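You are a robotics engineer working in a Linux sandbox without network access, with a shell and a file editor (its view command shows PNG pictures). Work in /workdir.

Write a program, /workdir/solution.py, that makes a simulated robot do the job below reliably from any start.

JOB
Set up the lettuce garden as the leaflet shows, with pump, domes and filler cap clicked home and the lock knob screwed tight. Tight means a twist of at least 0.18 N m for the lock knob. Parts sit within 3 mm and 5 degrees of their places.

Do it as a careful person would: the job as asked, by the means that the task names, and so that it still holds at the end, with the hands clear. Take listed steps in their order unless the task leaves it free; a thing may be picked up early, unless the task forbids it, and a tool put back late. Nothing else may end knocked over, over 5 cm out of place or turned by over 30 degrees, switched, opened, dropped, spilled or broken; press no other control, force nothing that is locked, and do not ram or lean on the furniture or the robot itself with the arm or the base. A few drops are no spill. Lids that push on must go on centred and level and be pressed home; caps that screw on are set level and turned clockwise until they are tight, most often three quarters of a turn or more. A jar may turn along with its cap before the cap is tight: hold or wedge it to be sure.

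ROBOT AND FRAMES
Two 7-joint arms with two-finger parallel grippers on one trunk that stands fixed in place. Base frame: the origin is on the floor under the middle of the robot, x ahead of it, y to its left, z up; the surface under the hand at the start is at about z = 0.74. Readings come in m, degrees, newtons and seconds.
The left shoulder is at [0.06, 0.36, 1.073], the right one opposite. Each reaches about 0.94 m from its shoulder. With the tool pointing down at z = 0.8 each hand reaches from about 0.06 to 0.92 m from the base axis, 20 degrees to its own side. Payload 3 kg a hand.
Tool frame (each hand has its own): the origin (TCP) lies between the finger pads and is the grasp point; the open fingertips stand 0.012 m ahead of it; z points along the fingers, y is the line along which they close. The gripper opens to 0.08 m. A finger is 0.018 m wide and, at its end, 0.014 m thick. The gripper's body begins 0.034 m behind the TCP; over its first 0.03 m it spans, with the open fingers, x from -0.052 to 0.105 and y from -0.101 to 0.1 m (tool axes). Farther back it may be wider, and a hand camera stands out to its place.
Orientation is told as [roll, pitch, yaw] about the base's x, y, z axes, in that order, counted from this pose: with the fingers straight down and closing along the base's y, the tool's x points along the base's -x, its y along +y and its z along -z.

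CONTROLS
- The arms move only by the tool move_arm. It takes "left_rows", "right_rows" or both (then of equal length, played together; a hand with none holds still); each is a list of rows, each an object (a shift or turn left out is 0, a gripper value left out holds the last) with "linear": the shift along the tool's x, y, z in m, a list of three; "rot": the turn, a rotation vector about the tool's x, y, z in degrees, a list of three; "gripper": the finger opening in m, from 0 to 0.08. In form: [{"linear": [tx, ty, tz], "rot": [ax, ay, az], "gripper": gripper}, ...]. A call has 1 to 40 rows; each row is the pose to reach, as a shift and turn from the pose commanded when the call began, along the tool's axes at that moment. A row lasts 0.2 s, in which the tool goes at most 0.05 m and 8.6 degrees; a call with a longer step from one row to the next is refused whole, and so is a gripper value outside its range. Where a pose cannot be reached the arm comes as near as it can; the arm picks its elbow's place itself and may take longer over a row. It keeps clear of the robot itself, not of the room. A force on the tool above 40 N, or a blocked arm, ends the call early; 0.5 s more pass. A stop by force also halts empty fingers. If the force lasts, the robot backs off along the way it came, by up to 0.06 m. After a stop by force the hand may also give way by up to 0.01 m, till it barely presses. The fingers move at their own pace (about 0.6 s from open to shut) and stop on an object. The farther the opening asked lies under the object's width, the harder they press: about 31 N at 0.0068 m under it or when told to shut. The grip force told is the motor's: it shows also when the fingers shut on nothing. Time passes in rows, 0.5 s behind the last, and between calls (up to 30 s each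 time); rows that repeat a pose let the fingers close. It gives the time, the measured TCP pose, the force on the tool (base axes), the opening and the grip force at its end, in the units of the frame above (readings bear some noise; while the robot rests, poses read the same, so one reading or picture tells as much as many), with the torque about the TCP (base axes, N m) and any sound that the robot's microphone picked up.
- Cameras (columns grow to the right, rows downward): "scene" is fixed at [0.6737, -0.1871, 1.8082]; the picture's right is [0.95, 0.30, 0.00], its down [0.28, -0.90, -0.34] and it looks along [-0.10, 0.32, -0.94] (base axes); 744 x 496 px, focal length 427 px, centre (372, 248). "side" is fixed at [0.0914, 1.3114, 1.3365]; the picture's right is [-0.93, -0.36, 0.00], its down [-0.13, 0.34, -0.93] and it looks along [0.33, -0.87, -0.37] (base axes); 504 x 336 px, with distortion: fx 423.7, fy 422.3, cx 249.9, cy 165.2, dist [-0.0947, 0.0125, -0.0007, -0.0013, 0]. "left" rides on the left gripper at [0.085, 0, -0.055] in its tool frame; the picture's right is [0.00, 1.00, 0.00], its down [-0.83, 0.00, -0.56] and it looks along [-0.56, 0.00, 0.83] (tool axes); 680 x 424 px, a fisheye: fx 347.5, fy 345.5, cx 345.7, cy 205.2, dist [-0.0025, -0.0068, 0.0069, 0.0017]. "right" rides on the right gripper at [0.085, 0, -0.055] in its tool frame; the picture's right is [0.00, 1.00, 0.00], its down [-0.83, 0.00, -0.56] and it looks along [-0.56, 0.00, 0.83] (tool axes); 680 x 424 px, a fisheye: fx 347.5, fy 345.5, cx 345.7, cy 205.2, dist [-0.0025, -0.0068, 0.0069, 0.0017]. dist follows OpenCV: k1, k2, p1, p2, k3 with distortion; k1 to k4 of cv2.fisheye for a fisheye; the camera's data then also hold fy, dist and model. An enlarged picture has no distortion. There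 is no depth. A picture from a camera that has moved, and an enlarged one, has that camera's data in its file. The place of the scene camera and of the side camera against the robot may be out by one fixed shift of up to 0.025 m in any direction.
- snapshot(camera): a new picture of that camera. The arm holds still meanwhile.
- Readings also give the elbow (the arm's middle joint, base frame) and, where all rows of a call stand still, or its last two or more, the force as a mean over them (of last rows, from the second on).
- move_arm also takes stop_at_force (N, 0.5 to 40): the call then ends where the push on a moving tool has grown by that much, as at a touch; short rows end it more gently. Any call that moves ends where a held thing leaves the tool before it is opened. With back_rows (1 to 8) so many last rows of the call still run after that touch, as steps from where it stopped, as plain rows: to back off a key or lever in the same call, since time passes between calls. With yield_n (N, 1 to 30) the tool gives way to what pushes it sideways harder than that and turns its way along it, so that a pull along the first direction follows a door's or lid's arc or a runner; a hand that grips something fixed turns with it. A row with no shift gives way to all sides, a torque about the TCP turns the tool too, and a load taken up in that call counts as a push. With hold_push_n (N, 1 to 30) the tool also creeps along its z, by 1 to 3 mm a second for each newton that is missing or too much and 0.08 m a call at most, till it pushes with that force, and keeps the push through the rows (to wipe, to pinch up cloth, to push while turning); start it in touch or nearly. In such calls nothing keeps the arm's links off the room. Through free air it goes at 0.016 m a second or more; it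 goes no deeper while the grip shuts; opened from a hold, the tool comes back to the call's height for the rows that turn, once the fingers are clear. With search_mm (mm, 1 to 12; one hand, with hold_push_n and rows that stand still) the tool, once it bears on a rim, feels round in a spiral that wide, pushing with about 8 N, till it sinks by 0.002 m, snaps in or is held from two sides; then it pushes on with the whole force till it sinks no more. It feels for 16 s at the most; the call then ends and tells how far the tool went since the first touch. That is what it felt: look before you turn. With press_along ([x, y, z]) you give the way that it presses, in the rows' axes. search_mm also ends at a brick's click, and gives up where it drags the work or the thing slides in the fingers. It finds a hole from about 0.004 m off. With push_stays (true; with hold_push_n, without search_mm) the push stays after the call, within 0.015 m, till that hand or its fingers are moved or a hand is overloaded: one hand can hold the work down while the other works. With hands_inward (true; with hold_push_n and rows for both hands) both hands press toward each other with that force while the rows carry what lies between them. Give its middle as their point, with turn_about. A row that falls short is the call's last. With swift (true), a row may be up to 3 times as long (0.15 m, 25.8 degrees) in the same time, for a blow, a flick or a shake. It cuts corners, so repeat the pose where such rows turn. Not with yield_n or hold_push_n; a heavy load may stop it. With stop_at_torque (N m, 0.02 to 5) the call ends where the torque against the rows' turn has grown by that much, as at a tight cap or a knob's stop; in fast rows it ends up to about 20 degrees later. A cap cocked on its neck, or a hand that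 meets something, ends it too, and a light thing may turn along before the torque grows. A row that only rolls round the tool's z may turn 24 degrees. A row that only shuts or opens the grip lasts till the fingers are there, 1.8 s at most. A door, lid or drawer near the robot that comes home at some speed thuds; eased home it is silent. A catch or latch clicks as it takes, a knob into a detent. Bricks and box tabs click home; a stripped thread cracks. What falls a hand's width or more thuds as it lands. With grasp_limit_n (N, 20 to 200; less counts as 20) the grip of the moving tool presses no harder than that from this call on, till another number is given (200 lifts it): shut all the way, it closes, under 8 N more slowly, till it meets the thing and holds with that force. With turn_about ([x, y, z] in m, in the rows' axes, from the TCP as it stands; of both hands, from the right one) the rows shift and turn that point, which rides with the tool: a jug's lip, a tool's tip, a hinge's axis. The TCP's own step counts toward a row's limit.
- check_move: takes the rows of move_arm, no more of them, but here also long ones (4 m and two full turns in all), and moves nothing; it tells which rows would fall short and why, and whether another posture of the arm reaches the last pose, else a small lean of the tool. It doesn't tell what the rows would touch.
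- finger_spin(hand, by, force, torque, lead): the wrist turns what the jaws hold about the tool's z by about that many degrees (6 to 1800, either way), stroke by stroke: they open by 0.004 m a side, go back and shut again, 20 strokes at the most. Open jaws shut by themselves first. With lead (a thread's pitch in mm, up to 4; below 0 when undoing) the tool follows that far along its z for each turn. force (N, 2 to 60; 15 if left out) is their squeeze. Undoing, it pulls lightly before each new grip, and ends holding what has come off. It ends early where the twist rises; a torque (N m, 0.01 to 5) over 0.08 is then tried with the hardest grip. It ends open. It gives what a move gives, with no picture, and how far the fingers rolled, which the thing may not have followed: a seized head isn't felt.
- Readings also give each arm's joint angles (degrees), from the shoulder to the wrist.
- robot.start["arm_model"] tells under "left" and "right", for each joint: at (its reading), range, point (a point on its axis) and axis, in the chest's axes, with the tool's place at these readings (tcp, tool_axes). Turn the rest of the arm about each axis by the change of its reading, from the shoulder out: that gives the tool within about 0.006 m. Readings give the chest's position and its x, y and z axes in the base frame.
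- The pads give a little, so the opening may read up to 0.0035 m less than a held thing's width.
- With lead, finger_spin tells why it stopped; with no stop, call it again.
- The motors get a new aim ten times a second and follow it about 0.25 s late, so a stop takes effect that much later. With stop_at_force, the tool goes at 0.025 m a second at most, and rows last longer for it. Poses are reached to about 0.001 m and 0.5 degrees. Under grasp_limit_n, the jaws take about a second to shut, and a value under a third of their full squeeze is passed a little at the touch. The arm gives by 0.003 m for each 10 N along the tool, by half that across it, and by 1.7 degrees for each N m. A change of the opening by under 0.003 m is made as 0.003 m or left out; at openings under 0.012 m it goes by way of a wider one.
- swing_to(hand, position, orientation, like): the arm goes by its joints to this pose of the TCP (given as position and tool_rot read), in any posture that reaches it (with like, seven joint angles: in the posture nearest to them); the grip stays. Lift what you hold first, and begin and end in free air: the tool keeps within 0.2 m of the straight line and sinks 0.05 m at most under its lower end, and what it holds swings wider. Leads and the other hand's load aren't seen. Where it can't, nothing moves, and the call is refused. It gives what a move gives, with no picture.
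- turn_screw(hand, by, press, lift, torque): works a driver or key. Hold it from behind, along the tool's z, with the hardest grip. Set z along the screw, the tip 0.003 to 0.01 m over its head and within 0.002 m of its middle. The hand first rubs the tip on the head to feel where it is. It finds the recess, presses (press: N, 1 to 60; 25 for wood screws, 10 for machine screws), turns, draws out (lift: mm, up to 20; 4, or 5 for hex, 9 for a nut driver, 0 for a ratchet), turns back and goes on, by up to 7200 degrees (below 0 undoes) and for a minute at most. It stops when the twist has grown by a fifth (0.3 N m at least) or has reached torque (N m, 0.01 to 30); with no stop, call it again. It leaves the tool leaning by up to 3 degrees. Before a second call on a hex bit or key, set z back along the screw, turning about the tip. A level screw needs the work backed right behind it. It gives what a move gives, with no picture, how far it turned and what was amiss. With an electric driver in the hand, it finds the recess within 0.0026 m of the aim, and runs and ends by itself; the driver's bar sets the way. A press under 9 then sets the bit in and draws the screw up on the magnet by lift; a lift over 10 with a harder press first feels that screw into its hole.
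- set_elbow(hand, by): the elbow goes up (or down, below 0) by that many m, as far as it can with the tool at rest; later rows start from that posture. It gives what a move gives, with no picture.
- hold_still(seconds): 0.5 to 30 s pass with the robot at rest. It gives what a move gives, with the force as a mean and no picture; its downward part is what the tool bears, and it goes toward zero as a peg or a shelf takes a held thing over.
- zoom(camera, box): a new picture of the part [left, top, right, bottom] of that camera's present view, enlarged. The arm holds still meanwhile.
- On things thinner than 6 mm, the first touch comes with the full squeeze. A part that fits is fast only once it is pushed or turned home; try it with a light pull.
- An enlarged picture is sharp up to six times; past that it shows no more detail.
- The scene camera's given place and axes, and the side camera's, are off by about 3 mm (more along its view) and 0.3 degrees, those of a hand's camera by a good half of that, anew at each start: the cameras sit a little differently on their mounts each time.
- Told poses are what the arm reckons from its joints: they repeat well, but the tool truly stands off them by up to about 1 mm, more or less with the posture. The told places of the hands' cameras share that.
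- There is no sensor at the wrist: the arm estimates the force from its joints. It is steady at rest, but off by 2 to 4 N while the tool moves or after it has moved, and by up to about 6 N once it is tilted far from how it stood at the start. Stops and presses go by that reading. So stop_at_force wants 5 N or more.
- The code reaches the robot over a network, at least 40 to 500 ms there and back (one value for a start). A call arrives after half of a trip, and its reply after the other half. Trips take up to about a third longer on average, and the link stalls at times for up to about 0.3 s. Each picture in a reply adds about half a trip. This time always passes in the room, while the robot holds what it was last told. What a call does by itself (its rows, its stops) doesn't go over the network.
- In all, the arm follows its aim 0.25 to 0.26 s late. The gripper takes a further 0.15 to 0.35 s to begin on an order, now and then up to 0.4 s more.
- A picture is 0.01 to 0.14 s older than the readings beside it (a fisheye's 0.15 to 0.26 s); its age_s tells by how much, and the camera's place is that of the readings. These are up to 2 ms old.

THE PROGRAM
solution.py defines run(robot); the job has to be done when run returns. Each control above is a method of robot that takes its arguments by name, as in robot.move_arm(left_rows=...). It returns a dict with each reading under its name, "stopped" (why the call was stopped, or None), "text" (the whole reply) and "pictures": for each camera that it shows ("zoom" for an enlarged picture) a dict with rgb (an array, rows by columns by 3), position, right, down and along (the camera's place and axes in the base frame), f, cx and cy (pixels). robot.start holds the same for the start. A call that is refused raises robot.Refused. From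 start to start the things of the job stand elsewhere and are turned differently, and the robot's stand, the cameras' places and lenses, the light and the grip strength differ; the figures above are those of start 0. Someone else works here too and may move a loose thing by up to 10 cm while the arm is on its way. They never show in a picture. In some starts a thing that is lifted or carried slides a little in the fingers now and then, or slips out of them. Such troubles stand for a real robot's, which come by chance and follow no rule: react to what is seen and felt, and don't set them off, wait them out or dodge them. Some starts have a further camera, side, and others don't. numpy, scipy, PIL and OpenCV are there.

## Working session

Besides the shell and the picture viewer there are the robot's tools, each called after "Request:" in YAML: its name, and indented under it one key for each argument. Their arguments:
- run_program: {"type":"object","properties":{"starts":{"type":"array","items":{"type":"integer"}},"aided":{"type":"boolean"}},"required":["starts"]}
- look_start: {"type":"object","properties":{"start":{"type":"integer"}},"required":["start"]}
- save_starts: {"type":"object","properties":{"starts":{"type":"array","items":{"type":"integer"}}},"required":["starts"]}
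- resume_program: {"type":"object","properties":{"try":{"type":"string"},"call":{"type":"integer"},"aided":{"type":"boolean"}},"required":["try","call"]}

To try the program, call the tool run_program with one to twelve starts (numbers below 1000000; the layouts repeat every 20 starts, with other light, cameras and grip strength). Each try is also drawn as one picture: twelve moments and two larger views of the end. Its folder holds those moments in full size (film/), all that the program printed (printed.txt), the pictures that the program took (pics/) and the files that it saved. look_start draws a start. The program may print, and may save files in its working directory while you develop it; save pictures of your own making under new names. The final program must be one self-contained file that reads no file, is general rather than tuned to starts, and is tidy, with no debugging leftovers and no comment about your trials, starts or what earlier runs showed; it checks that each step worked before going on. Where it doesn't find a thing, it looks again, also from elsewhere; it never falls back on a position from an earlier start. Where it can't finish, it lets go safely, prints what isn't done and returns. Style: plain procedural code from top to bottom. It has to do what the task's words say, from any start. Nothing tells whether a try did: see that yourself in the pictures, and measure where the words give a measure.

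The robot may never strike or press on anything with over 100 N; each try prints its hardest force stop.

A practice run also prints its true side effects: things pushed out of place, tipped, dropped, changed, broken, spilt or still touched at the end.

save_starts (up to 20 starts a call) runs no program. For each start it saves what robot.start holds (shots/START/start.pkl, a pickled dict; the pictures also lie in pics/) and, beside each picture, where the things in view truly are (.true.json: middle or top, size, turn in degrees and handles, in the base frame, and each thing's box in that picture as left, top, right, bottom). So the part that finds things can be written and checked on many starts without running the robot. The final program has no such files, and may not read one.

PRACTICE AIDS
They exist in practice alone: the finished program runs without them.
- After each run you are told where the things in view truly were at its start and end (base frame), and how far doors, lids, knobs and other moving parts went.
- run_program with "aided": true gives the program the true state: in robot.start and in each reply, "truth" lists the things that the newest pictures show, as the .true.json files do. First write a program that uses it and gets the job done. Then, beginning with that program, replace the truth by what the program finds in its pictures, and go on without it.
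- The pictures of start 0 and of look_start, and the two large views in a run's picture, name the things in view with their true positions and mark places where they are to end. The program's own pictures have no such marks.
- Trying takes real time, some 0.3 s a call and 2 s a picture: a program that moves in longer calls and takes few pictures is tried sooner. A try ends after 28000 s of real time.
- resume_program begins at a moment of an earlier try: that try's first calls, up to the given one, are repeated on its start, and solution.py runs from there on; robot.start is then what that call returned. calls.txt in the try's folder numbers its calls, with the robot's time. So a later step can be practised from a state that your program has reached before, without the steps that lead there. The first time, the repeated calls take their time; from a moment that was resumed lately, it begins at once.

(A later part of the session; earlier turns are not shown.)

```bash
cd /workdir; cat src/h_work.py; cat dev/hook.py dev/m_run.py dev/mk.sh
```

```text
# ---------------------------------------------------------------- handling

def look_at(hand, kind, pose):
    return look(hand, carry(pose, HULLS[kind]), 0.01)


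def standing_leeway(kind, shift, tilt):
    return [shift, shift, shift, tilt, tilt, 1 if LOOKS[kind].period else 0.01]


def is_held(load):
    return abs(opening(load.hand) + MM - HANDLING[load.thing.kind].width) < 3 * MM


def pick(thing, way):
    """Looks at a part from above and again from between the fingers, grips it and lifts it off."""
    hand, kind, how = way.hand, thing.kind, HANDLING[thing.kind]

    def grip(height):
        return raised(grip_pose(kind, thing.pose, way.yaw, way.lean), height)

    park(HANDS[hand == "left"])
    travel(hand, grip(0.12 if kind in LARGE else 0.065))
    views = [look_at(hand, kind, thing.pose)]
    found = sighting(views[0], kind, thing.pose, 2.5 * MM, hiding(thing))
    note("sight", kind, found.quality, found.score, (found.pose - thing.pose)[:3, 3] / MM, err(kind, found.pose))
    if found.quality < LOOKS[kind].crisp:
        raise missing(thing)
    thing.pose, thing.sure = found.pose, False
    go(hand, grip(0.04), pace=0.02, gripper=how.width + GAPE)
    go(hand, grip(0.006), pace=0.005, stop_at_force=8)
    views.append(look_at(hand, kind, thing.pose))
    found = fit(views, SHAPES[kind], thing.pose, standing_leeway(kind, 1.5, 0.05),
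                hiding(thing) + holder(kind, thing.pose))
    note("again", kind, found.quality, (found.pose - thing.pose)[:3, 3] / MM, err(kind, found.pose))
    if found.quality < LOOKS[kind].crisp:
        raise missing(thing)
    thing.pose = found.pose
    move(hand, grip(0), pace=0.002, stop_at_force=6)
    astray = carry(inv(tool(hand)), grip(0)[:3, 3])
    set_fingers(hand, 0, grasp_limit_n=how.squeeze)
    hold = frame(astray * [1, 0, 1]) @ inv(grip_pose(kind, np.eye(4), way.yaw, way.lean))
    load = NS(thing=thing, hand=hand, hold=hold, turn=way.turn, origin=thing.pose, misses=0)
    note("gripped", kind, opening(hand), astray / MM)
    if norm(astray) > 4 * MM or not is_held(load):
        raise Trouble(f"the {kind} was not gripped")
    state.load, thing.sure = load, True
    if not LOOKS[kind].foot:
        state.vacant.append(middle_of(kind, thing.pose) - UP * (FLOORS.get(kind, TRAY) - TRAY))
    go(hand, raised(tool(hand), (LOOKS[kind].foot + 12) * MM), pace=0.012)


def measure_hold(load):
    """Measures how the load lies in the fingers, where it may have slid or swung."""
    kind, how = load.thing.kind, HANDLING[load.thing.kind]
    view = look_at(load.hand, kind, tool(load.hand) @ load.hold)
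    shape, reaches = SHAPES[kind], (1.5, 1, 0.7, 0.5)
    twist = 2 if kind == "pump" else 0.3 if how.flat else 0.01
    tilt = np.degrees(2 * MM / norm(HULLS[kind] - how.grip, axis=1).max())
    kept = fit([view], shape, view.tool @ load.hold, [0.3, 0.3, 0.3, 0.3, tilt / 5, twist], (), reaches, view.tool)
    starts = [home_in(view, shape, view.tool @ frame([0, 0, 0.003], spin([0, 3 * k * tilt, 0])) @ load.hold, 2 * MM,
                      view.tool[:3, [0, 2, 1]].T, view.tool[:3, 3], tilt) for k in range(-2, 3)]
    slid = max((fit([view], shape, start, [1, 0.3, 1, 0.3, tilt, twist], (), reaches, view.tool) for start in starts),
               key=lambda each: each.quality)
    found = slid if slid.quality > kept.quality + 0.12 else kept
    change = inv(view.tool) @ found.pose @ inv(load.hold)
    note("hold", "SLID" if found is slid else "kept", kind, kept.quality, slid.quality, change[:3, 3] / MM, Rotation.from_matrix(change[:3, :3]).as_rotvec(degrees=True), err(kind, found.pose))
    if not is_held(load):
        raise Trouble(f"the {kind} has left the fingers")
    load.hold = inv(view.tool) @ found.pose


def nominal(thing):
    """The pose of a part of the garden, level and at the height that its seat gives it."""
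    height = TABLE if thing.kind == "base" else nominal(thing.host)[2, 3] + thing.seat[2, 3]
    return upright([*thing.pose[:2, 3], height], heading(thing.pose[:, 0]))


def measure_host(load, host, point):
    """Measures the part of the garden that is to take the load, most closely round a point."""
    hand, kind = load.hand, host.kind
    others = hiding(host, load.thing) + [(SHAPES[load.thing.kind], tool(hand) @ load.hold)]
    views = [look(hand, point, radius) for radius in (0.11, 0.035)[kind not in LARGE:2 - (load.thing.kind == "deck")]]
    pose, tilt = (host.pose, 1.5) if kind == "hood" else (nominal(host), 0.3 if kind == "post" else 0.03)
    leeway = [2, 2, 0.15, tilt, tilt, 1 if LOOKS[kind].period else 0.01]
    starts = [pose, home_in(views[0], SHAPES[kind], pose, 2 * MM, np.eye(3), point, kind in LARGE, others)]
    found = max((fit(views, SHAPES[kind], start, leeway, others, about=frame(point)) for start in starts),
                key=lambda each: each.quality)
    note("host", kind, found.quality, (found.pose - nominal(host))[:3, 3] / MM, angle_between(found.pose[:3, 2], UP), err(kind, found.pose))
    if found.quality < LOOKS[kind].crisp:
        raise missing(host)
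    relocate(host, found.pose)


def line_up(load, host, seat):
    """Hovers by the place, measures the load and its host, and gives the tool pose that seats the load."""
    kind, how = load.thing.kind, HANDLING[load.thing.kind]

    def seated():
        place = host.pose @ seat @ offset(yaw=load.turn)
        return upright(place[:3, 3], heading(place[:, 0])) @ inv(load.hold)

    hover, place = raised(seated(), how.entry + 0.025), (host.pose @ seat)[:3, 3]
    if how.peek:
        x, y, height = np.array(how.peek) * MM
        aside = place - carry(seated(), [x, y, 0.03])
        hover = within_reach(load.hand, frame(aside * [1, 1, 0] + UP * height) @ seated())
    park(HANDS[load.hand == "left"])
    travel(load.hand, hover)
    measure_hold(load)
    measure_host(load, host, place + UP * how.entry * (kind != "hood"))
    return seated()


def press(hand, force, **options):
    downward = (tool(hand)[:3, :3].T @ -UP).tolist()
    command("move_arm", **{hand + "_rows": [{}] * 8}, hold_push_n=force, press_along=downward, **options)


def insert(load, host, goal):
    """Feels the load into its place and presses it home."""
    hand, kind, how = load.hand, load.thing.kind, HANDLING[load.thing.kind]

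    def left():
        return tool(hand)[2, 3] - goal[2, 3]

    go(hand, raised(goal, how.entry + 0.015), pace=0.02)
    go(hand, raised(goal, how.entry + 0.003), pace=0.004, stop_at_force=8)
    state.heard = ""
    stopped = move(hand, raised(goal, max(how.entry - 0.006, how.short)), pace=0.0015, stop_at_force=6)
    note("entry", kind, "STOPPED" if stopped else "", (tool(hand) - goal)[:3, 3] / MM)
    if stopped and is_held(load) and left() > how.entry - 0.0015 and kind not in ("dome", "knob"):
        press(hand, max(how.push, 8), search_mm=4)
        note("search", kind, (tool(hand) - goal)[:3, 3] / MM)
        shift = frame((tool(hand) - goal)[:3, 3] * [1, 1, 0])
        goal = shift @ goal
        relocate(host, shift @ host.pose)
    if left() > how.short + 0.002 and how.entry > 0.012:
        stopped = move(hand, raised(goal, how.short + 0.001), pace=0.003, stop_at_force=8)
        note("slide", kind, "STOPPED" if stopped else "", (tool(hand) - goal)[:3, 3] / MM)
    for force in (how.push, 30) if how.clicks else (how.push,):
        if force and is_held(load) and left() < how.short + max(how.entry / 2, 0.01):
            press(hand, force)
            note("press", kind, force, (tool(hand) - goal)[:3, 3] / MM, state.heard)
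        if "snap" in state.heard:
            break
    if how.clicks and "snap" not in state.heard:
        raise Trouble(f"the {kind} did not click home")
    if not how.clicks and left() > how.short + 0.004:
        raise Trouble(f"the {kind} did not go in")


def screw_down(hand):
    """Turns the knob until a fresh grip gets it no farther; one that binds early is taken off again."""
    rolled = 0
    for _ in range(8):
        reply = command("finger_spin", hand=hand, by=1440, force=20, torque=KNOB_TWIST, lead=1.0)
        rolled += reply["fingers rolled"]
        note("spin", rolled, tool(hand)[:3, 3], reply["stopped"])
        if "twist" in (reply["stopped"] or "") and reply["fingers rolled"] < 20:
            break
    else:
        raise Trouble("the knob did not come tight")
    if rolled < 1400:
        command("finger_spin", hand=hand, by=-rolled - 400, force=30, lead=-1.0)
        raise Trouble("the knob bound before it was down")


def inspect(hand, thing):
    """Draws the hand away from a part that it has let go, and checks that the part sits as it should."""
    kind = thing.kind
    views = [look_at(hand, kind, thing.pose)]
    go(hand, raised(tool(hand), 0.06), pace=0.02)
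    views.append(look_at(hand, kind, thing.pose))
    found = fit(views, SHAPES[kind], thing.pose, standing_leeway(kind, 1, 1.5 if kind == "hood" else 0.2), hiding(thing))
    note("placed", kind, found.quality, (found.pose - thing.pose)[:3, 3] / MM, angle_between(found.pose[:3, 2], UP), err(kind, thing.pose))
    if kind == "hood":
        thing.pose = found.pose


def place(load, host, seat):
    thing, kind = load.thing, load.thing.kind
    insert(load, host, line_up(load, host, seat))
    if kind == "knob":
        screw_down(load.hand)
        seat = seat @ offset(z=-KNOB_TRAVEL)
    else:
        set_fingers(load.hand, HANDLING[kind].width + GAPE / 2)
    state.load, thing.host, thing.seat, thing.pose = None, host, seat, host.pose @ seat
    inspect(load.hand, thing)
    return thing


def put_down(load, spot):
    """Stands the load on the table or in its holder, and lets it go."""
    hand, kind = load.hand, load.thing.kind
    park(HANDS[hand == "left"])
    travel(hand, raised(spot @ inv(load.hold), 0.02 + LOOKS[kind].foot * MM))
    measure_hold(load)
    goal = upright(spot[:3, 3], heading(spot[:, 0])) @ inv(load.hold)
    go(hand, raised(goal, 0.01 + LOOKS[kind].foot * MM), pace=0.01)
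    move(hand, raised(goal, -0.002), pace=0.002, stop_at_force=5)
    set_fingers(hand, HANDLING[kind].width + GAPE)
    state.load, load.thing.pose = None, spot
    go(hand, raised(tool(hand), 0.05), pace=0.02)


def hand_over(thing, goal):
    """Stands a part where a hand that reaches its place can take it, and tells the way from there."""
    for spot in sorted(state.vacant, key=lambda each: abs(each[1] - goal[1, 3])):
        if any(covers(other, spot, LOOKS[thing.kind].radius + 5) for other in state.things):
            continue
        was, first = thing.pose, best_way(thing, frame(spot), leans=(0, 12, 24))
        thing.pose = frame(spot)
        second = first and best_way(thing, goal)
        thing.pose = was
        if second:
            fetch(thing, first)
            put_down(state.load, upright(spot, first.turn))
            return best_way(thing, goal)


def fetch(thing, way):
    note("way", thing.kind, way)
    if way.hand not in state.mount:
        calibrate(way.hand)
    pick(thing, way)


def take(kind, goal):
    """Picks up the part of this kind that is easiest to bring to the goal pose."""
    loose = [thing for thing in state.things if thing.kind == kind and not in_garden(thing)]
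    ways = [(way, thing) for thing in loose for way in [best_way(thing, goal)] if way]
    way, thing = min(ways, key=lambda each: each[0].effort) if ways else (hand_over(loose[0], goal), loose[0])
    if not way:
        raise Trouble(f"no hand reaches both the {kind} and its place")
    fetch(thing, way)


# ---------------------------------------------------------------- the job

def back_off():
    """Draws the hands up and away from the work, and notes a load that has been lost."""
    load = state.load
    if load and not is_held(load):
        load.thing.pose = upright([*tool(load.hand)[:2, 3], TRAY])
        load.thing.sure, state.load = False, None
    for hand in HANDS:
        if not carrying(hand):
            set_fingers(hand, min(0.08, opening(hand) + GAPE))
        if tool(hand)[2, 3] < PARKING[hand][2] - 0.01:
            move(hand, raised(tool(hand), 0.07), pace=0.008, stop_at_force=20)


def recover():
    back_off()
    if state.load:
        state.load.misses += 1
        if state.load.misses > 2:
            put_down(state.load, state.load.origin)
    for thing in state.things:
        if not thing.sure:
            seek(thing)
            break


def install(kind, host, seat):
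    """Brings a part of this kind into its seat on the host, with a fresh look after whatever goes wrong."""
    for attempt in range(ATTEMPTS):
        try:
            if attempt:
                recover()
            if lacking():
                survey()
            if not state.load:
                take(kind, raised(host.pose @ seat, HANDLING[kind].short))
            thing = place(state.load, host, seat)
            state.done.append(kind)
            return thing
        except Trouble as trouble:
            print(f"At the {kind}: {trouble}.")
            note("TROUBLE", kind, trouble)
    raise Trouble(f"the {kind} could not be set in its place")


def assemble():
    base = the("base")
    install("pump", base, offset(z=5))
    deck = install("deck", base, offset(z=85))
    install("cap", deck, offset(*CAP_HOLE, -7))
    install("gauge", deck, offset(*GAUGE_HOLE, -55))
    baskets = [install("basket", deck, offset(*hole, -40)) for hole in BASKET_HOLES]
    for basket in baskets:
        install("plug", basket, offset(z=4))
    for basket in baskets:
        install("dome", basket, offset(z=52))
    post = install("post", base, offset(*SOCKET, 25))
    hood = install("hood", post, offset(z=200))
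    install("knob", hood, offset(z=19 + KNOB_TRAVEL))


def leave():
    """Puts back what is still held and takes both hands clear."""
    back_off()
    if state.load:
        put_down(state.load, state.load.origin)
    for hand in HANDS:
        park(hand)


def run(robot):
    state.robot, state.reading = robot, robot.start
    try:
        for hand in HANDS:
            park(hand)
        survey()
        assemble()
        print("The lettuce garden is set up.")
    except Trouble as trouble:
        undone = [kind for kind in HANDLING if state.done.count(kind) < COUNTS.get(kind, 1)]
        print(f"Stopped: {trouble}. Not done: {', '.join(undone)}.")
    try:
        leave()
    except Trouble as trouble:
        print(f"The hands could not be taken clear: {trouble}.")

import pickle as _pk, time as _tm, traceback as _tb
np.set_printoptions(precision=2, suppress=True, linewidth=200)
_look, _command = look, command
_dev = NS(n=0, calls=0, tag='', save=True, truth=[], log=open('log.txt', 'w', buffering=1), t0=_tm.time())
def _fmt(x):
    if isinstance(x, (float, np.floating)): return '%.3g' % x
    if isinstance(x, NS): return ' '.join(f'{k}={_fmt(v)}' for k, v in vars(x).items() if not isinstance(v, (np.ndarray, NS, list)))
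    if isinstance(x, np.ndarray) and abs(x).max() < 1.3 and x.size == 3 and x[2] > .7 and x[0] > .3: return str(x.round(4).tolist())
    return str(x).replace('\n', ' / ')
def note(*a):
    _dev.log.write(f'#{_dev.calls} v{_dev.n} ' + ' '.join(map(_fmt, a)) + '\n')
def _true(t):
    n = t['name'].split()[-1]; c = np.array(t['centre']); T = upright([c[0], c[1], t['foot_top_z'][0]], t['yaw'])
    return n, T @ {'base': offset(0, -14.1), 'deck': offset(0, 0, 6), 'hood': offset(0, 51.2)}.get(n, np.eye(4))
def err(kind, pose):
    c = [(p, t) for t in _dev.truth for n, p in [_true(t)] if n == kind]
    if not c: return 'err -'
    p, t = min(c, key=lambda x: norm((x[0] - pose)[:3, 3]))
    return 'err %s yaw %.0f tilt %s' % (((pose - p)[:3, 3] / MM).round(1), (heading(pose[:, 0]) - t['yaw'] + 45) % 90 - 45 if LOOKS[kind].period else 0, t['tilt']) if norm((pose - p)[:3, 3]) < .04 else 'err -'
def look(hand, point, radius):
    v = _look(hand, point, radius); _dev.n += 1; v.name = f'v{_dev.n:03d}_{[f.name for f in _tb.extract_stack(limit=3) if not f.name.startswith("look")][-1]}'
    if _dev.save:
        cv2.imwrite(v.name + '.jpg', v.rgb[..., ::-1], [cv2.IMWRITE_JPEG_QUALITY, 95, cv2.IMWRITE_JPEG_SAMPLING_FACTOR, cv2.IMWRITE_JPEG_SAMPLING_FACTOR_444])
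        _pk.dump({**{k: x for k, x in vars(v).items() if k != 'rgb'}, 'things': state.things, 'load': state.load, 'mounts': state.mount, 'truth': _dev.truth, 'calls': _dev.calls}, open(v.name + '.pkl', 'wb'))
    return v
class _Robot:
    def __init__(s, r): s.r, s.start, s.Refused = r, r.start, r.Refused
    def __getattr__(s, name):
        def call(**kw):
            _dev.calls += 1
            r = getattr(s.r, name)(**kw)
            if r.get('truth') and name == 'zoom': _dev.truth = r['truth']
            if name != 'zoom':
                h = kw.get('hand') or next((x for x in HANDS if x + '_rows' in kw), None)
                o = {k: (len(v) if k.endswith('rows') else v) for k, v in kw.items() if k != 'press_along'}
                rest = ' / '.join(l for l in r['text'].split('\n') if not l.startswith(('left_', 'right_', 'chest', 'time_s')) and 'joints allow' not in l)
                if h: _dev.log.write(f"   .{_dev.calls} t={r['time_s']} {name} {o} p={r[h+'_position']} r={r[h+'_tool_rot']} F={r[h+'_wrist_force']} M={r[h+'_moment']} w={r[h+'_grip_width']} g={r[h+'_grip_force']} E={r[h+'_elbow']} J={[round(a) for a in r[h+'_joint angles']]} STOP={r['stopped']} | {rest}\n")
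            return r
        return call

_run = run
def run(robot):
    _pk.dump({k: v for k, v in robot.start.items() if k != 'pictures'}, open('start.pkl', 'wb'))
    try:
        _run(_Robot(robot))
    except Exception:
        note(_tb.format_exc()); print(_tb.format_exc()[-400:])
    note('real', _tm.time() - _dev.t0, 'calls', _dev.calls)
#!/bin/bash
cd /workdir; cat src/[a-z]_*.py dev/hook.py "$@" > solution.py; python -m py_compile solution.py && wc -l solution.py
```

```bash
cd /workdir; kill -- -$(cat /tmp/bash_jobs.1000/5d77be88514a/pid) 2>/dev/null; tail -3 /tmp/bash_jobs.1000/5d77be88514a/stdout; dev/mk.sh dev/m_run.py; python -m pyflakes solution.py 2>&1 | head; cat dev/dv.py; nproc; free -g
```

```text
015_start43 154s base 0.74 [25s]; deck 0.87 [7s]; hood 0.96 [8s]; post 0.63 [66s]; cap 0.85; gauge 0.71; knob 0.84; pump 0.77 [28s]; basket 0.80 0.79 0.79 0.77 [6s]; plug 0.78 0.75 0.70 0.69; dome 0.61 0.61 0.55 0.47; |; |
015_start58 135s base 0.76 [26s]; deck 0.94; hood 0.96 [6s]; post 0.69 [62s]; cap 0.84; gauge 0.72; knob 0.84; pump 0.82 [19s]; basket 0.83 0.82 0.81 0.73; plug 0.77 0.72 0.64 0.59; dome 0.84 0.74 0.72 0.67; |; |
015_start47 155s base 0.67 [28s]; deck 0.82 [8s]; hood 0.91 [7s]; post 0.71 [62s]; cap 0.79; gauge 0.55; knob 0.74; pump 0.75 [31s]; basket 0.75 0.74 0.74 0.72 [7s]; plug 0.81 0.70 0.65 0.59; dome 0.73 0.71 0.68 0.65; |; |
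1352 solution.py
python3.13: No module named pyflakes
"""dev helpers: loads the src modules"""
import glob, pickle, sys, os, time
for _f in sorted(glob.glob('/workdir/src/[a-z]_*.py')): exec(compile(open(_f).read(), _f, 'exec'))
np.set_printoptions(precision=2, suppress=True, linewidth=190)
def lv(f, mount=None):
    f = f.rsplit('.', 1)[0] if f[-4] == '.' else f
    v = NS(**pickle.load(open(f + '.pkl', 'rb'))); v.rgb = cv2.imread(f + '.jpg')[..., ::-1].copy()
    if mount is not None: v.camera = v.tool @ mount
    return v
def oldv(f, mount):
    d = pickle.load(open(f, 'rb')); pic = d['pic']; L = d['last']
    hand = min(('left', 'right'), key=lambda h: norm(np.array(L[h + '_position']) - pic['position']))
    Rc = Rotation.from_matrix(np.array([pic['right'], pic['down'], pic['along']]).T).as_matrix()
    t = frame(L[hand + '_position'], Rc @ CAMERA[:3, :3].T)
    return NS(hand=hand, tool=t, camera=t @ mount[hand], opening=L[hand + '_grip_width'], rgb=pic['rgb'], f=pic['f'], centre=np.array([pic['cx'], pic['cy']]), name=f)
def proj(v, P):
    q = carry(inv(v.camera), P); return q[..., :2] / q[..., 2:] * v.f + v.centre
def rectify(v, O, ex, ey, xr, yr, k=8, grid=5, gamma=0.7):
    xs = np.arange(xr[0], xr[1], 1 / k); ys = np.arange(yr[1], yr[0], -1 / k)
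    P = np.array(O) + (xs[None, :, None] * np.array(ex) + ys[:, None, None] * np.array(ey)) * MM
    uv = proj(v, P).astype(np.float32)
    im = cv2.remap(((v.rgb[..., ::-1] / 255.) ** gamma * 255).astype(np.uint8), uv[..., 0], uv[..., 1], cv2.INTER_CUBIC)
    ov = im.copy()
    for x in range(int(np.ceil(xr[0] / grid)) * grid, xr[1], grid):
        u = int((x - xr[0]) * k); cv2.line(ov, (u, 0), (u, 9999), (0, 255, 255) if x else (0, 0, 255), 1)
        if x % (2 * grid) == 0: cv2.putText(im, str(x), (u + 1, 12), 0, .4, (0, 0, 255), 1, cv2.LINE_AA)
    for y in range(int(np.ceil(yr[0] / grid)) * grid, yr[1], grid):
        u = int((yr[1] - y) * k); cv2.line(ov, (0, u), (9999, u), (0, 255, 255) if y else (0, 0, 255), 1)
        if y % (2 * grid) == 0: cv2.putText(im, str(y), (0, u - 1), 0, .4, (0, 0, 255), 1, cv2.LINE_AA)
    return cv2.addWeighted(im, .75, ov, .25, 0)
def sheet(ims, cols, f='/tmp/m.png', sc=1):
    ims = [cv2.resize(i, None, fx=sc, fy=sc, interpolation=cv2.INTER_AREA) for i in ims]
    h = max(i.shape[0] for i in ims); w = max(i.shape[1] for i in ims)
    M = np.zeros(((len(ims) + cols - 1) // cols * h, cols * w, 3), np.uint8)
    for k, i in enumerate(ims): M[k // cols * h:k // cols * h + i.shape[0], k % cols * w:k % cols * w + i.shape[1]] = i
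    cv2.imwrite(f, M)
def label(im, s):
    cv2.putText(im, s, (4, 22), 0, .7, (0, 0, 255), 2, cv2.LINE_AA); return im
def draw(v, items, im=None, col=(0, 0, 255), step=None):
    im = ((v.rgb[..., ::-1] / 255.) ** .75 * 255).astype(np.uint8).copy() if im is None else im
    for shape, T, others in items:
        P, D = visible_outline(v, shape, T, step or max(.5, 6 / pixels_per_mm(v, T[:3, 3])), others)
        for p in project(v, carry(T, P)):
            if abs(p).max() < 5000: cv2.circle(im, (int(p[0] * 16), int(p[1] * 16)), 14, col, -1, cv2.LINE_AA, 4)
    return im
def truth_pose(t):
    n = t['name'].split()[-1]; c = np.array(t['centre']); T = upright([c[0], c[1], t['foot_top_z'][0]], t['yaw'])
    return n, T @ {'base': offset(0, -14.1), 'deck': offset(0, 0, 6), 'hood': offset(0, 51.2)}.get(n, np.eye(4))
def truth_all(tr):
    out = [truth_pose(t) for t in tr]
    H = [p for n, p in out if n == 'hood'][0]
    out += [('cap', H @ offset(143, -129)), ('knob', H @ offset(143, -67.5)), ('dome', H @ offset(54, -187)), ('dome', H @ offset(120, -187))]
    ds = [p for n, p in out if n == 'dome']
    if min(apart(p, H @ offset(-12, -187)) for p in ds) > 0.01: out.append(('dome', H @ offset(-12, -187)))
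    res = []
    for n, p in out:
        if not any(n == m and apart(p, q) < 0.01 for m, q in res): res.append((n, p))
    return res
def shapefit(groups, make, q, iters=(2.5,1.5,1.0,.6,.5,.5), qs=3., verbose=True):
    """groups: list of [views, pose, leeway, others]; make(q)->shape. Alternating ICP style."""
    from scipy.spatial import cKDTree
    q = np.array(q, float); n = len(q); q0 = q.copy()
    for reach in iters:
        rows = []; R = []; W = []; B = []
        for gi, g in enumerate(groups):
            for v in g[0]:
                T = g[1]; sc = pixels_per_mm(v, T[:3, 3]); st = max(.6, 5 / sc); eye = carry(inv(T), v.camera[:3, 3]) / MM
                P, D = visible_outline(v, make(q), T, st, g[3] if len(g) > 3 else ())
                ok = in_picture(v, project(v, carry(T, P))); P, D = P[ok], D[ok]
                if len(P) < 5: continue
                band = max(3, round(reach * sc)); e, nn, w = nearest_edges(v, carry(T, P), D @ T[:3, :3].T, band)
                f = lambda P, T: ((project(v, carry(T, P)) - e) * nn).sum(1)
                r = f(P, T); J = np.zeros((len(P), n + 6 * len(groups)))
                for i in range(n):
                    dq = q.copy(); dq[i] += .02; P2, D2 = outline(make(dq), eye, st)
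                    d, j = cKDTree(np.c_[P2, np.abs(D2)]).query(np.c_[P / MM, np.abs(D)])
                    J[:, i] = np.clip((f(P2[j] * MM, T) - r) / .02, -3 * sc, 3 * sc) * (d < .15)
                for i in range(6): J[:, n + 6 * gi + i] = (f(P, nudged(T, np.eye(6)[i] * .01)) - r) * 100
                k = 1 / max(1, sc / 4)
                rows.append(J * k); R.append(r * k); W.append(w); B.append(np.full(len(r), max(.8, band / 3.5) * k))
        J, r, w, b = np.vstack(rows), *map(np.concatenate, (R, W, B))
        L = np.diag(np.r_[np.ones(n) * qs, *[g[2] for g in groups]] ** -2.); dx = np.zeros(J.shape[1])
        for _ in range(8):
            k = w / (1 + ((r + J @ dx) / b) ** 2) ** 2; dx = -np.linalg.solve(J.T @ (J * k[:, None]) + L, J.T @ (k * r))
        q += dx[:n]
        for gi, g in enumerate(groups): g[1] = nudged(g[1], dx[n + 6 * gi:n + 6 * gi + 6])
    if verbose: print('q', q, '\nsd', np.sqrt(np.diag(inv(J.T @ (J * k[:, None]) + L)))[:n], 'qual', np.mean(w * (abs(r + J @ dx) < 1.5 * b)).round(2))
    return q
def lvs(run, *ns):
    return [lv(glob.glob(f'/workdir/runs/{run}/v{n:03d}*.pkl')[0]) for n in ns]
def thing_in(v, kind, i=0):
    return [t for t in v.things if t.kind == kind][i]
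def held_pose(v):
    return v.tool @ (v.load or v.held[v.hand]).hold if hasattr(v,'load') else v.tool @ v.held[v.hand].hold
def crop(v, im, P, r, size=560):
    c = project(v, np.array(P)); k = int(r * pixels_per_mm(v, np.array(P)))
    return cv2.resize(cv2.getRectSubPix(im, (2 * k, 2 * k), (float(c[0]), float(c[1]))), (size, size), interpolation=cv2.INTER_CUBIC)
2
               total        used        free      shared  buff/cache   available
Mem:               3           0           3           0           0           3
Swap:              0           0           0
```

Request:
run_program:
  starts: [60,66]
  aided: true

```text
start 60: the program ran to its end; ended at 1496 s after 733 calls; force stops 0; side effects: none; picture: runs/018_start60/film.png
truly, at the start (base frame, m): garden base middle [0.588, 0.155, 0.782], turned -84.0 degrees; grow deck middle [0.612, 0.465, 0.757], turned -90.0 degrees; water gauge middle [0.575, 0.325, 0.785], turned -90.0 degrees; grow basket middle [0.512, 0.537, 0.771], turned -90.0 degrees; seed plug middle [0.453, 0.537, 0.774], turned -90.0 degrees; grow basket middle [0.512, 0.469, 0.771], turned -90.0 degrees; seed plug middle [0.453, 0.469, 0.774], turned -90.0 degrees; grow basket middle [0.512, 0.401, 0.771], turned -90.0 degrees; seed plug middle [0.453, 0.401, 0.774], turned -90.0 degrees; grow basket middle [0.512, 0.333, 0.771], turned -90.0 degrees; seed plug middle [0.453, 0.333, 0.774], turned -90.0 degrees; lamp post middle [0.655, -0.269, 0.859], turned -91.0 degrees; lamp hood middle [0.611, -0.126, 0.757], turned -91.0 degrees; water pump middle [0.64, 0.325, 0.768], turned -90.0 degrees; grow dome middle [0.457, 0.064, 0.758], turned -30.0 degrees; grow dome middle [0.475, -0.112, 0.762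], turned -91.0 degrees
truly, at the end (base frame, m): garden base middle [0.588, 0.155, 0.782], turned -84.0 degrees; grow deck middle [0.575, 0.154, 0.832], turned -84.0 degrees; water gauge middle [0.612, 0.157, 0.811], turned -100.0 degrees; grow basket middle [0.609, 0.094, 0.812], turned -77.0 degrees; seed plug middle [0.61, 0.094, 0.819], turned -102.0 degrees; grow basket middle [0.555, 0.089, 0.812], turned -132.0 degrees; seed plug middle [0.556, 0.088, 0.819], turned -116.0 degrees; grow basket middle [0.597, 0.218, 0.812], turned -40.0 degrees; seed plug middle [0.597, 0.218, 0.819], turned -115.0 degrees; grow basket middle [0.543, 0.212, 0.812], turned -38.0 degrees; seed plug middle [0.543, 0.213, 0.819], turned -84.0 degrees; lamp post middle [0.647, 0.161, 0.881], turned -84.0 degrees; lamp hood middle [0.595, 0.156, 0.978], turned -85.0 degrees; water pump middle [0.574, 0.154, 0.77], turned 96.0 degrees; grow dome middle [0.543, 0.212, 0.855], turned -25.0 degrees; grow dome middle [0.597, 0.218, 0.855], turned -45.0 degrees
At the pump: the base is not where it was.
At the hood: the left arm was stopped: stopped in row 4 (left hand): the held thing left the tool; the commanded pose is now the measured one.
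The lettuce garden is set up.

start 66: the program ran to its end; ended at 653 s after 350 calls; force stops 0; side effects: none; picture: runs/018_start66/film.png
truly, at the start (base frame, m): garden base middle [0.559, 0.04, 0.782], turned 31.0 degrees; grow deck middle [0.612, 0.365, 0.757], turned -90.0 degrees; water gauge middle [0.575, 0.225, 0.785], turned -90.0 degrees; grow basket middle [0.512, 0.437, 0.771], turned -90.0 degrees; seed plug middle [0.453, 0.437, 0.774], turned -90.0 degrees; grow basket middle [0.512, 0.369, 0.771], turned -90.0 degrees; seed plug middle [0.453, 0.369, 0.774], turned -90.0 degrees; grow basket middle [0.512, 0.301, 0.771], turned -90.0 degrees; seed plug middle [0.453, 0.301, 0.774], turned -90.0 degrees; grow basket middle [0.512, 0.233, 0.771], turned -90.0 degrees; seed plug middle [0.453, 0.233, 0.774], turned -90.0 degrees; lamp post middle [0.656, -0.35, 0.859], turned -86.0 degrees; lamp hood middle [0.6, -0.211, 0.757], turned -86.0 degrees; water pump middle [0.64, 0.225, 0.768], turned -90.0 degrees; grow dome middle [0.458, -0.143, 0.762], turned -86.0 degrees; grow dome middle [0.463, -0.209, 0.762], turned -86.0 degrees
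truly, at the end (base frame, m): garden base middle [0.559, 0.04, 0.782], turned 31.0 degrees; grow deck middle [0.566, 0.029, 0.835], turned 31.0 degrees; water gauge middle [0.575, 0.225, 0.785], turned -90.0 degrees; grow basket middle [0.512, 0.437, 0.771], turned -90.0 degrees; seed plug middle [0.453, 0.437, 0.774], turned -90.0 degrees; grow basket middle [0.512, 0.369, 0.771], turned -90.0 degrees; seed plug middle [0.453, 0.369, 0.774], turned -90.0 degrees; grow basket middle [0.512, 0.301, 0.771], turned -90.0 degrees; seed plug middle [0.453, 0.301, 0.774], turned -90.0 degrees; grow basket middle [0.512, 0.233, 0.771], turned -90.0 degrees; seed plug middle [0.453, 0.233, 0.774], turned -90.0 degrees; lamp post middle [0.656, -0.35, 0.859], turned -86.0 degrees; lamp hood middle [0.6, -0.211, 0.757], turned -86.0 degrees; water pump middle [0.567, 0.028, 0.77], turned -149.0 degrees; grow dome middle [0.458, -0.143, 0.762], turned -86.0 degrees; grow dome middle [0.463, -0.209, 0.762], turned -86.0 degrees
At the deck: the left arm was stopped: stopped in row 7 (left hand): the held thing left the tool; the commanded pose is now the measured one.
At the cap: the deck is not where it was.
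At the cap: the deck is not where it was.
At the cap: the deck is not where it was.
At the cap: the cap is not where it was.
At the cap: the deck is not where it was.
At the cap: the deck is not where it was.
At the cap: the deck is not where it was.
Stopped: the cap could not be set in its place. Not done: cap, gauge, basket, plug, dome, post, hood, knob.
```

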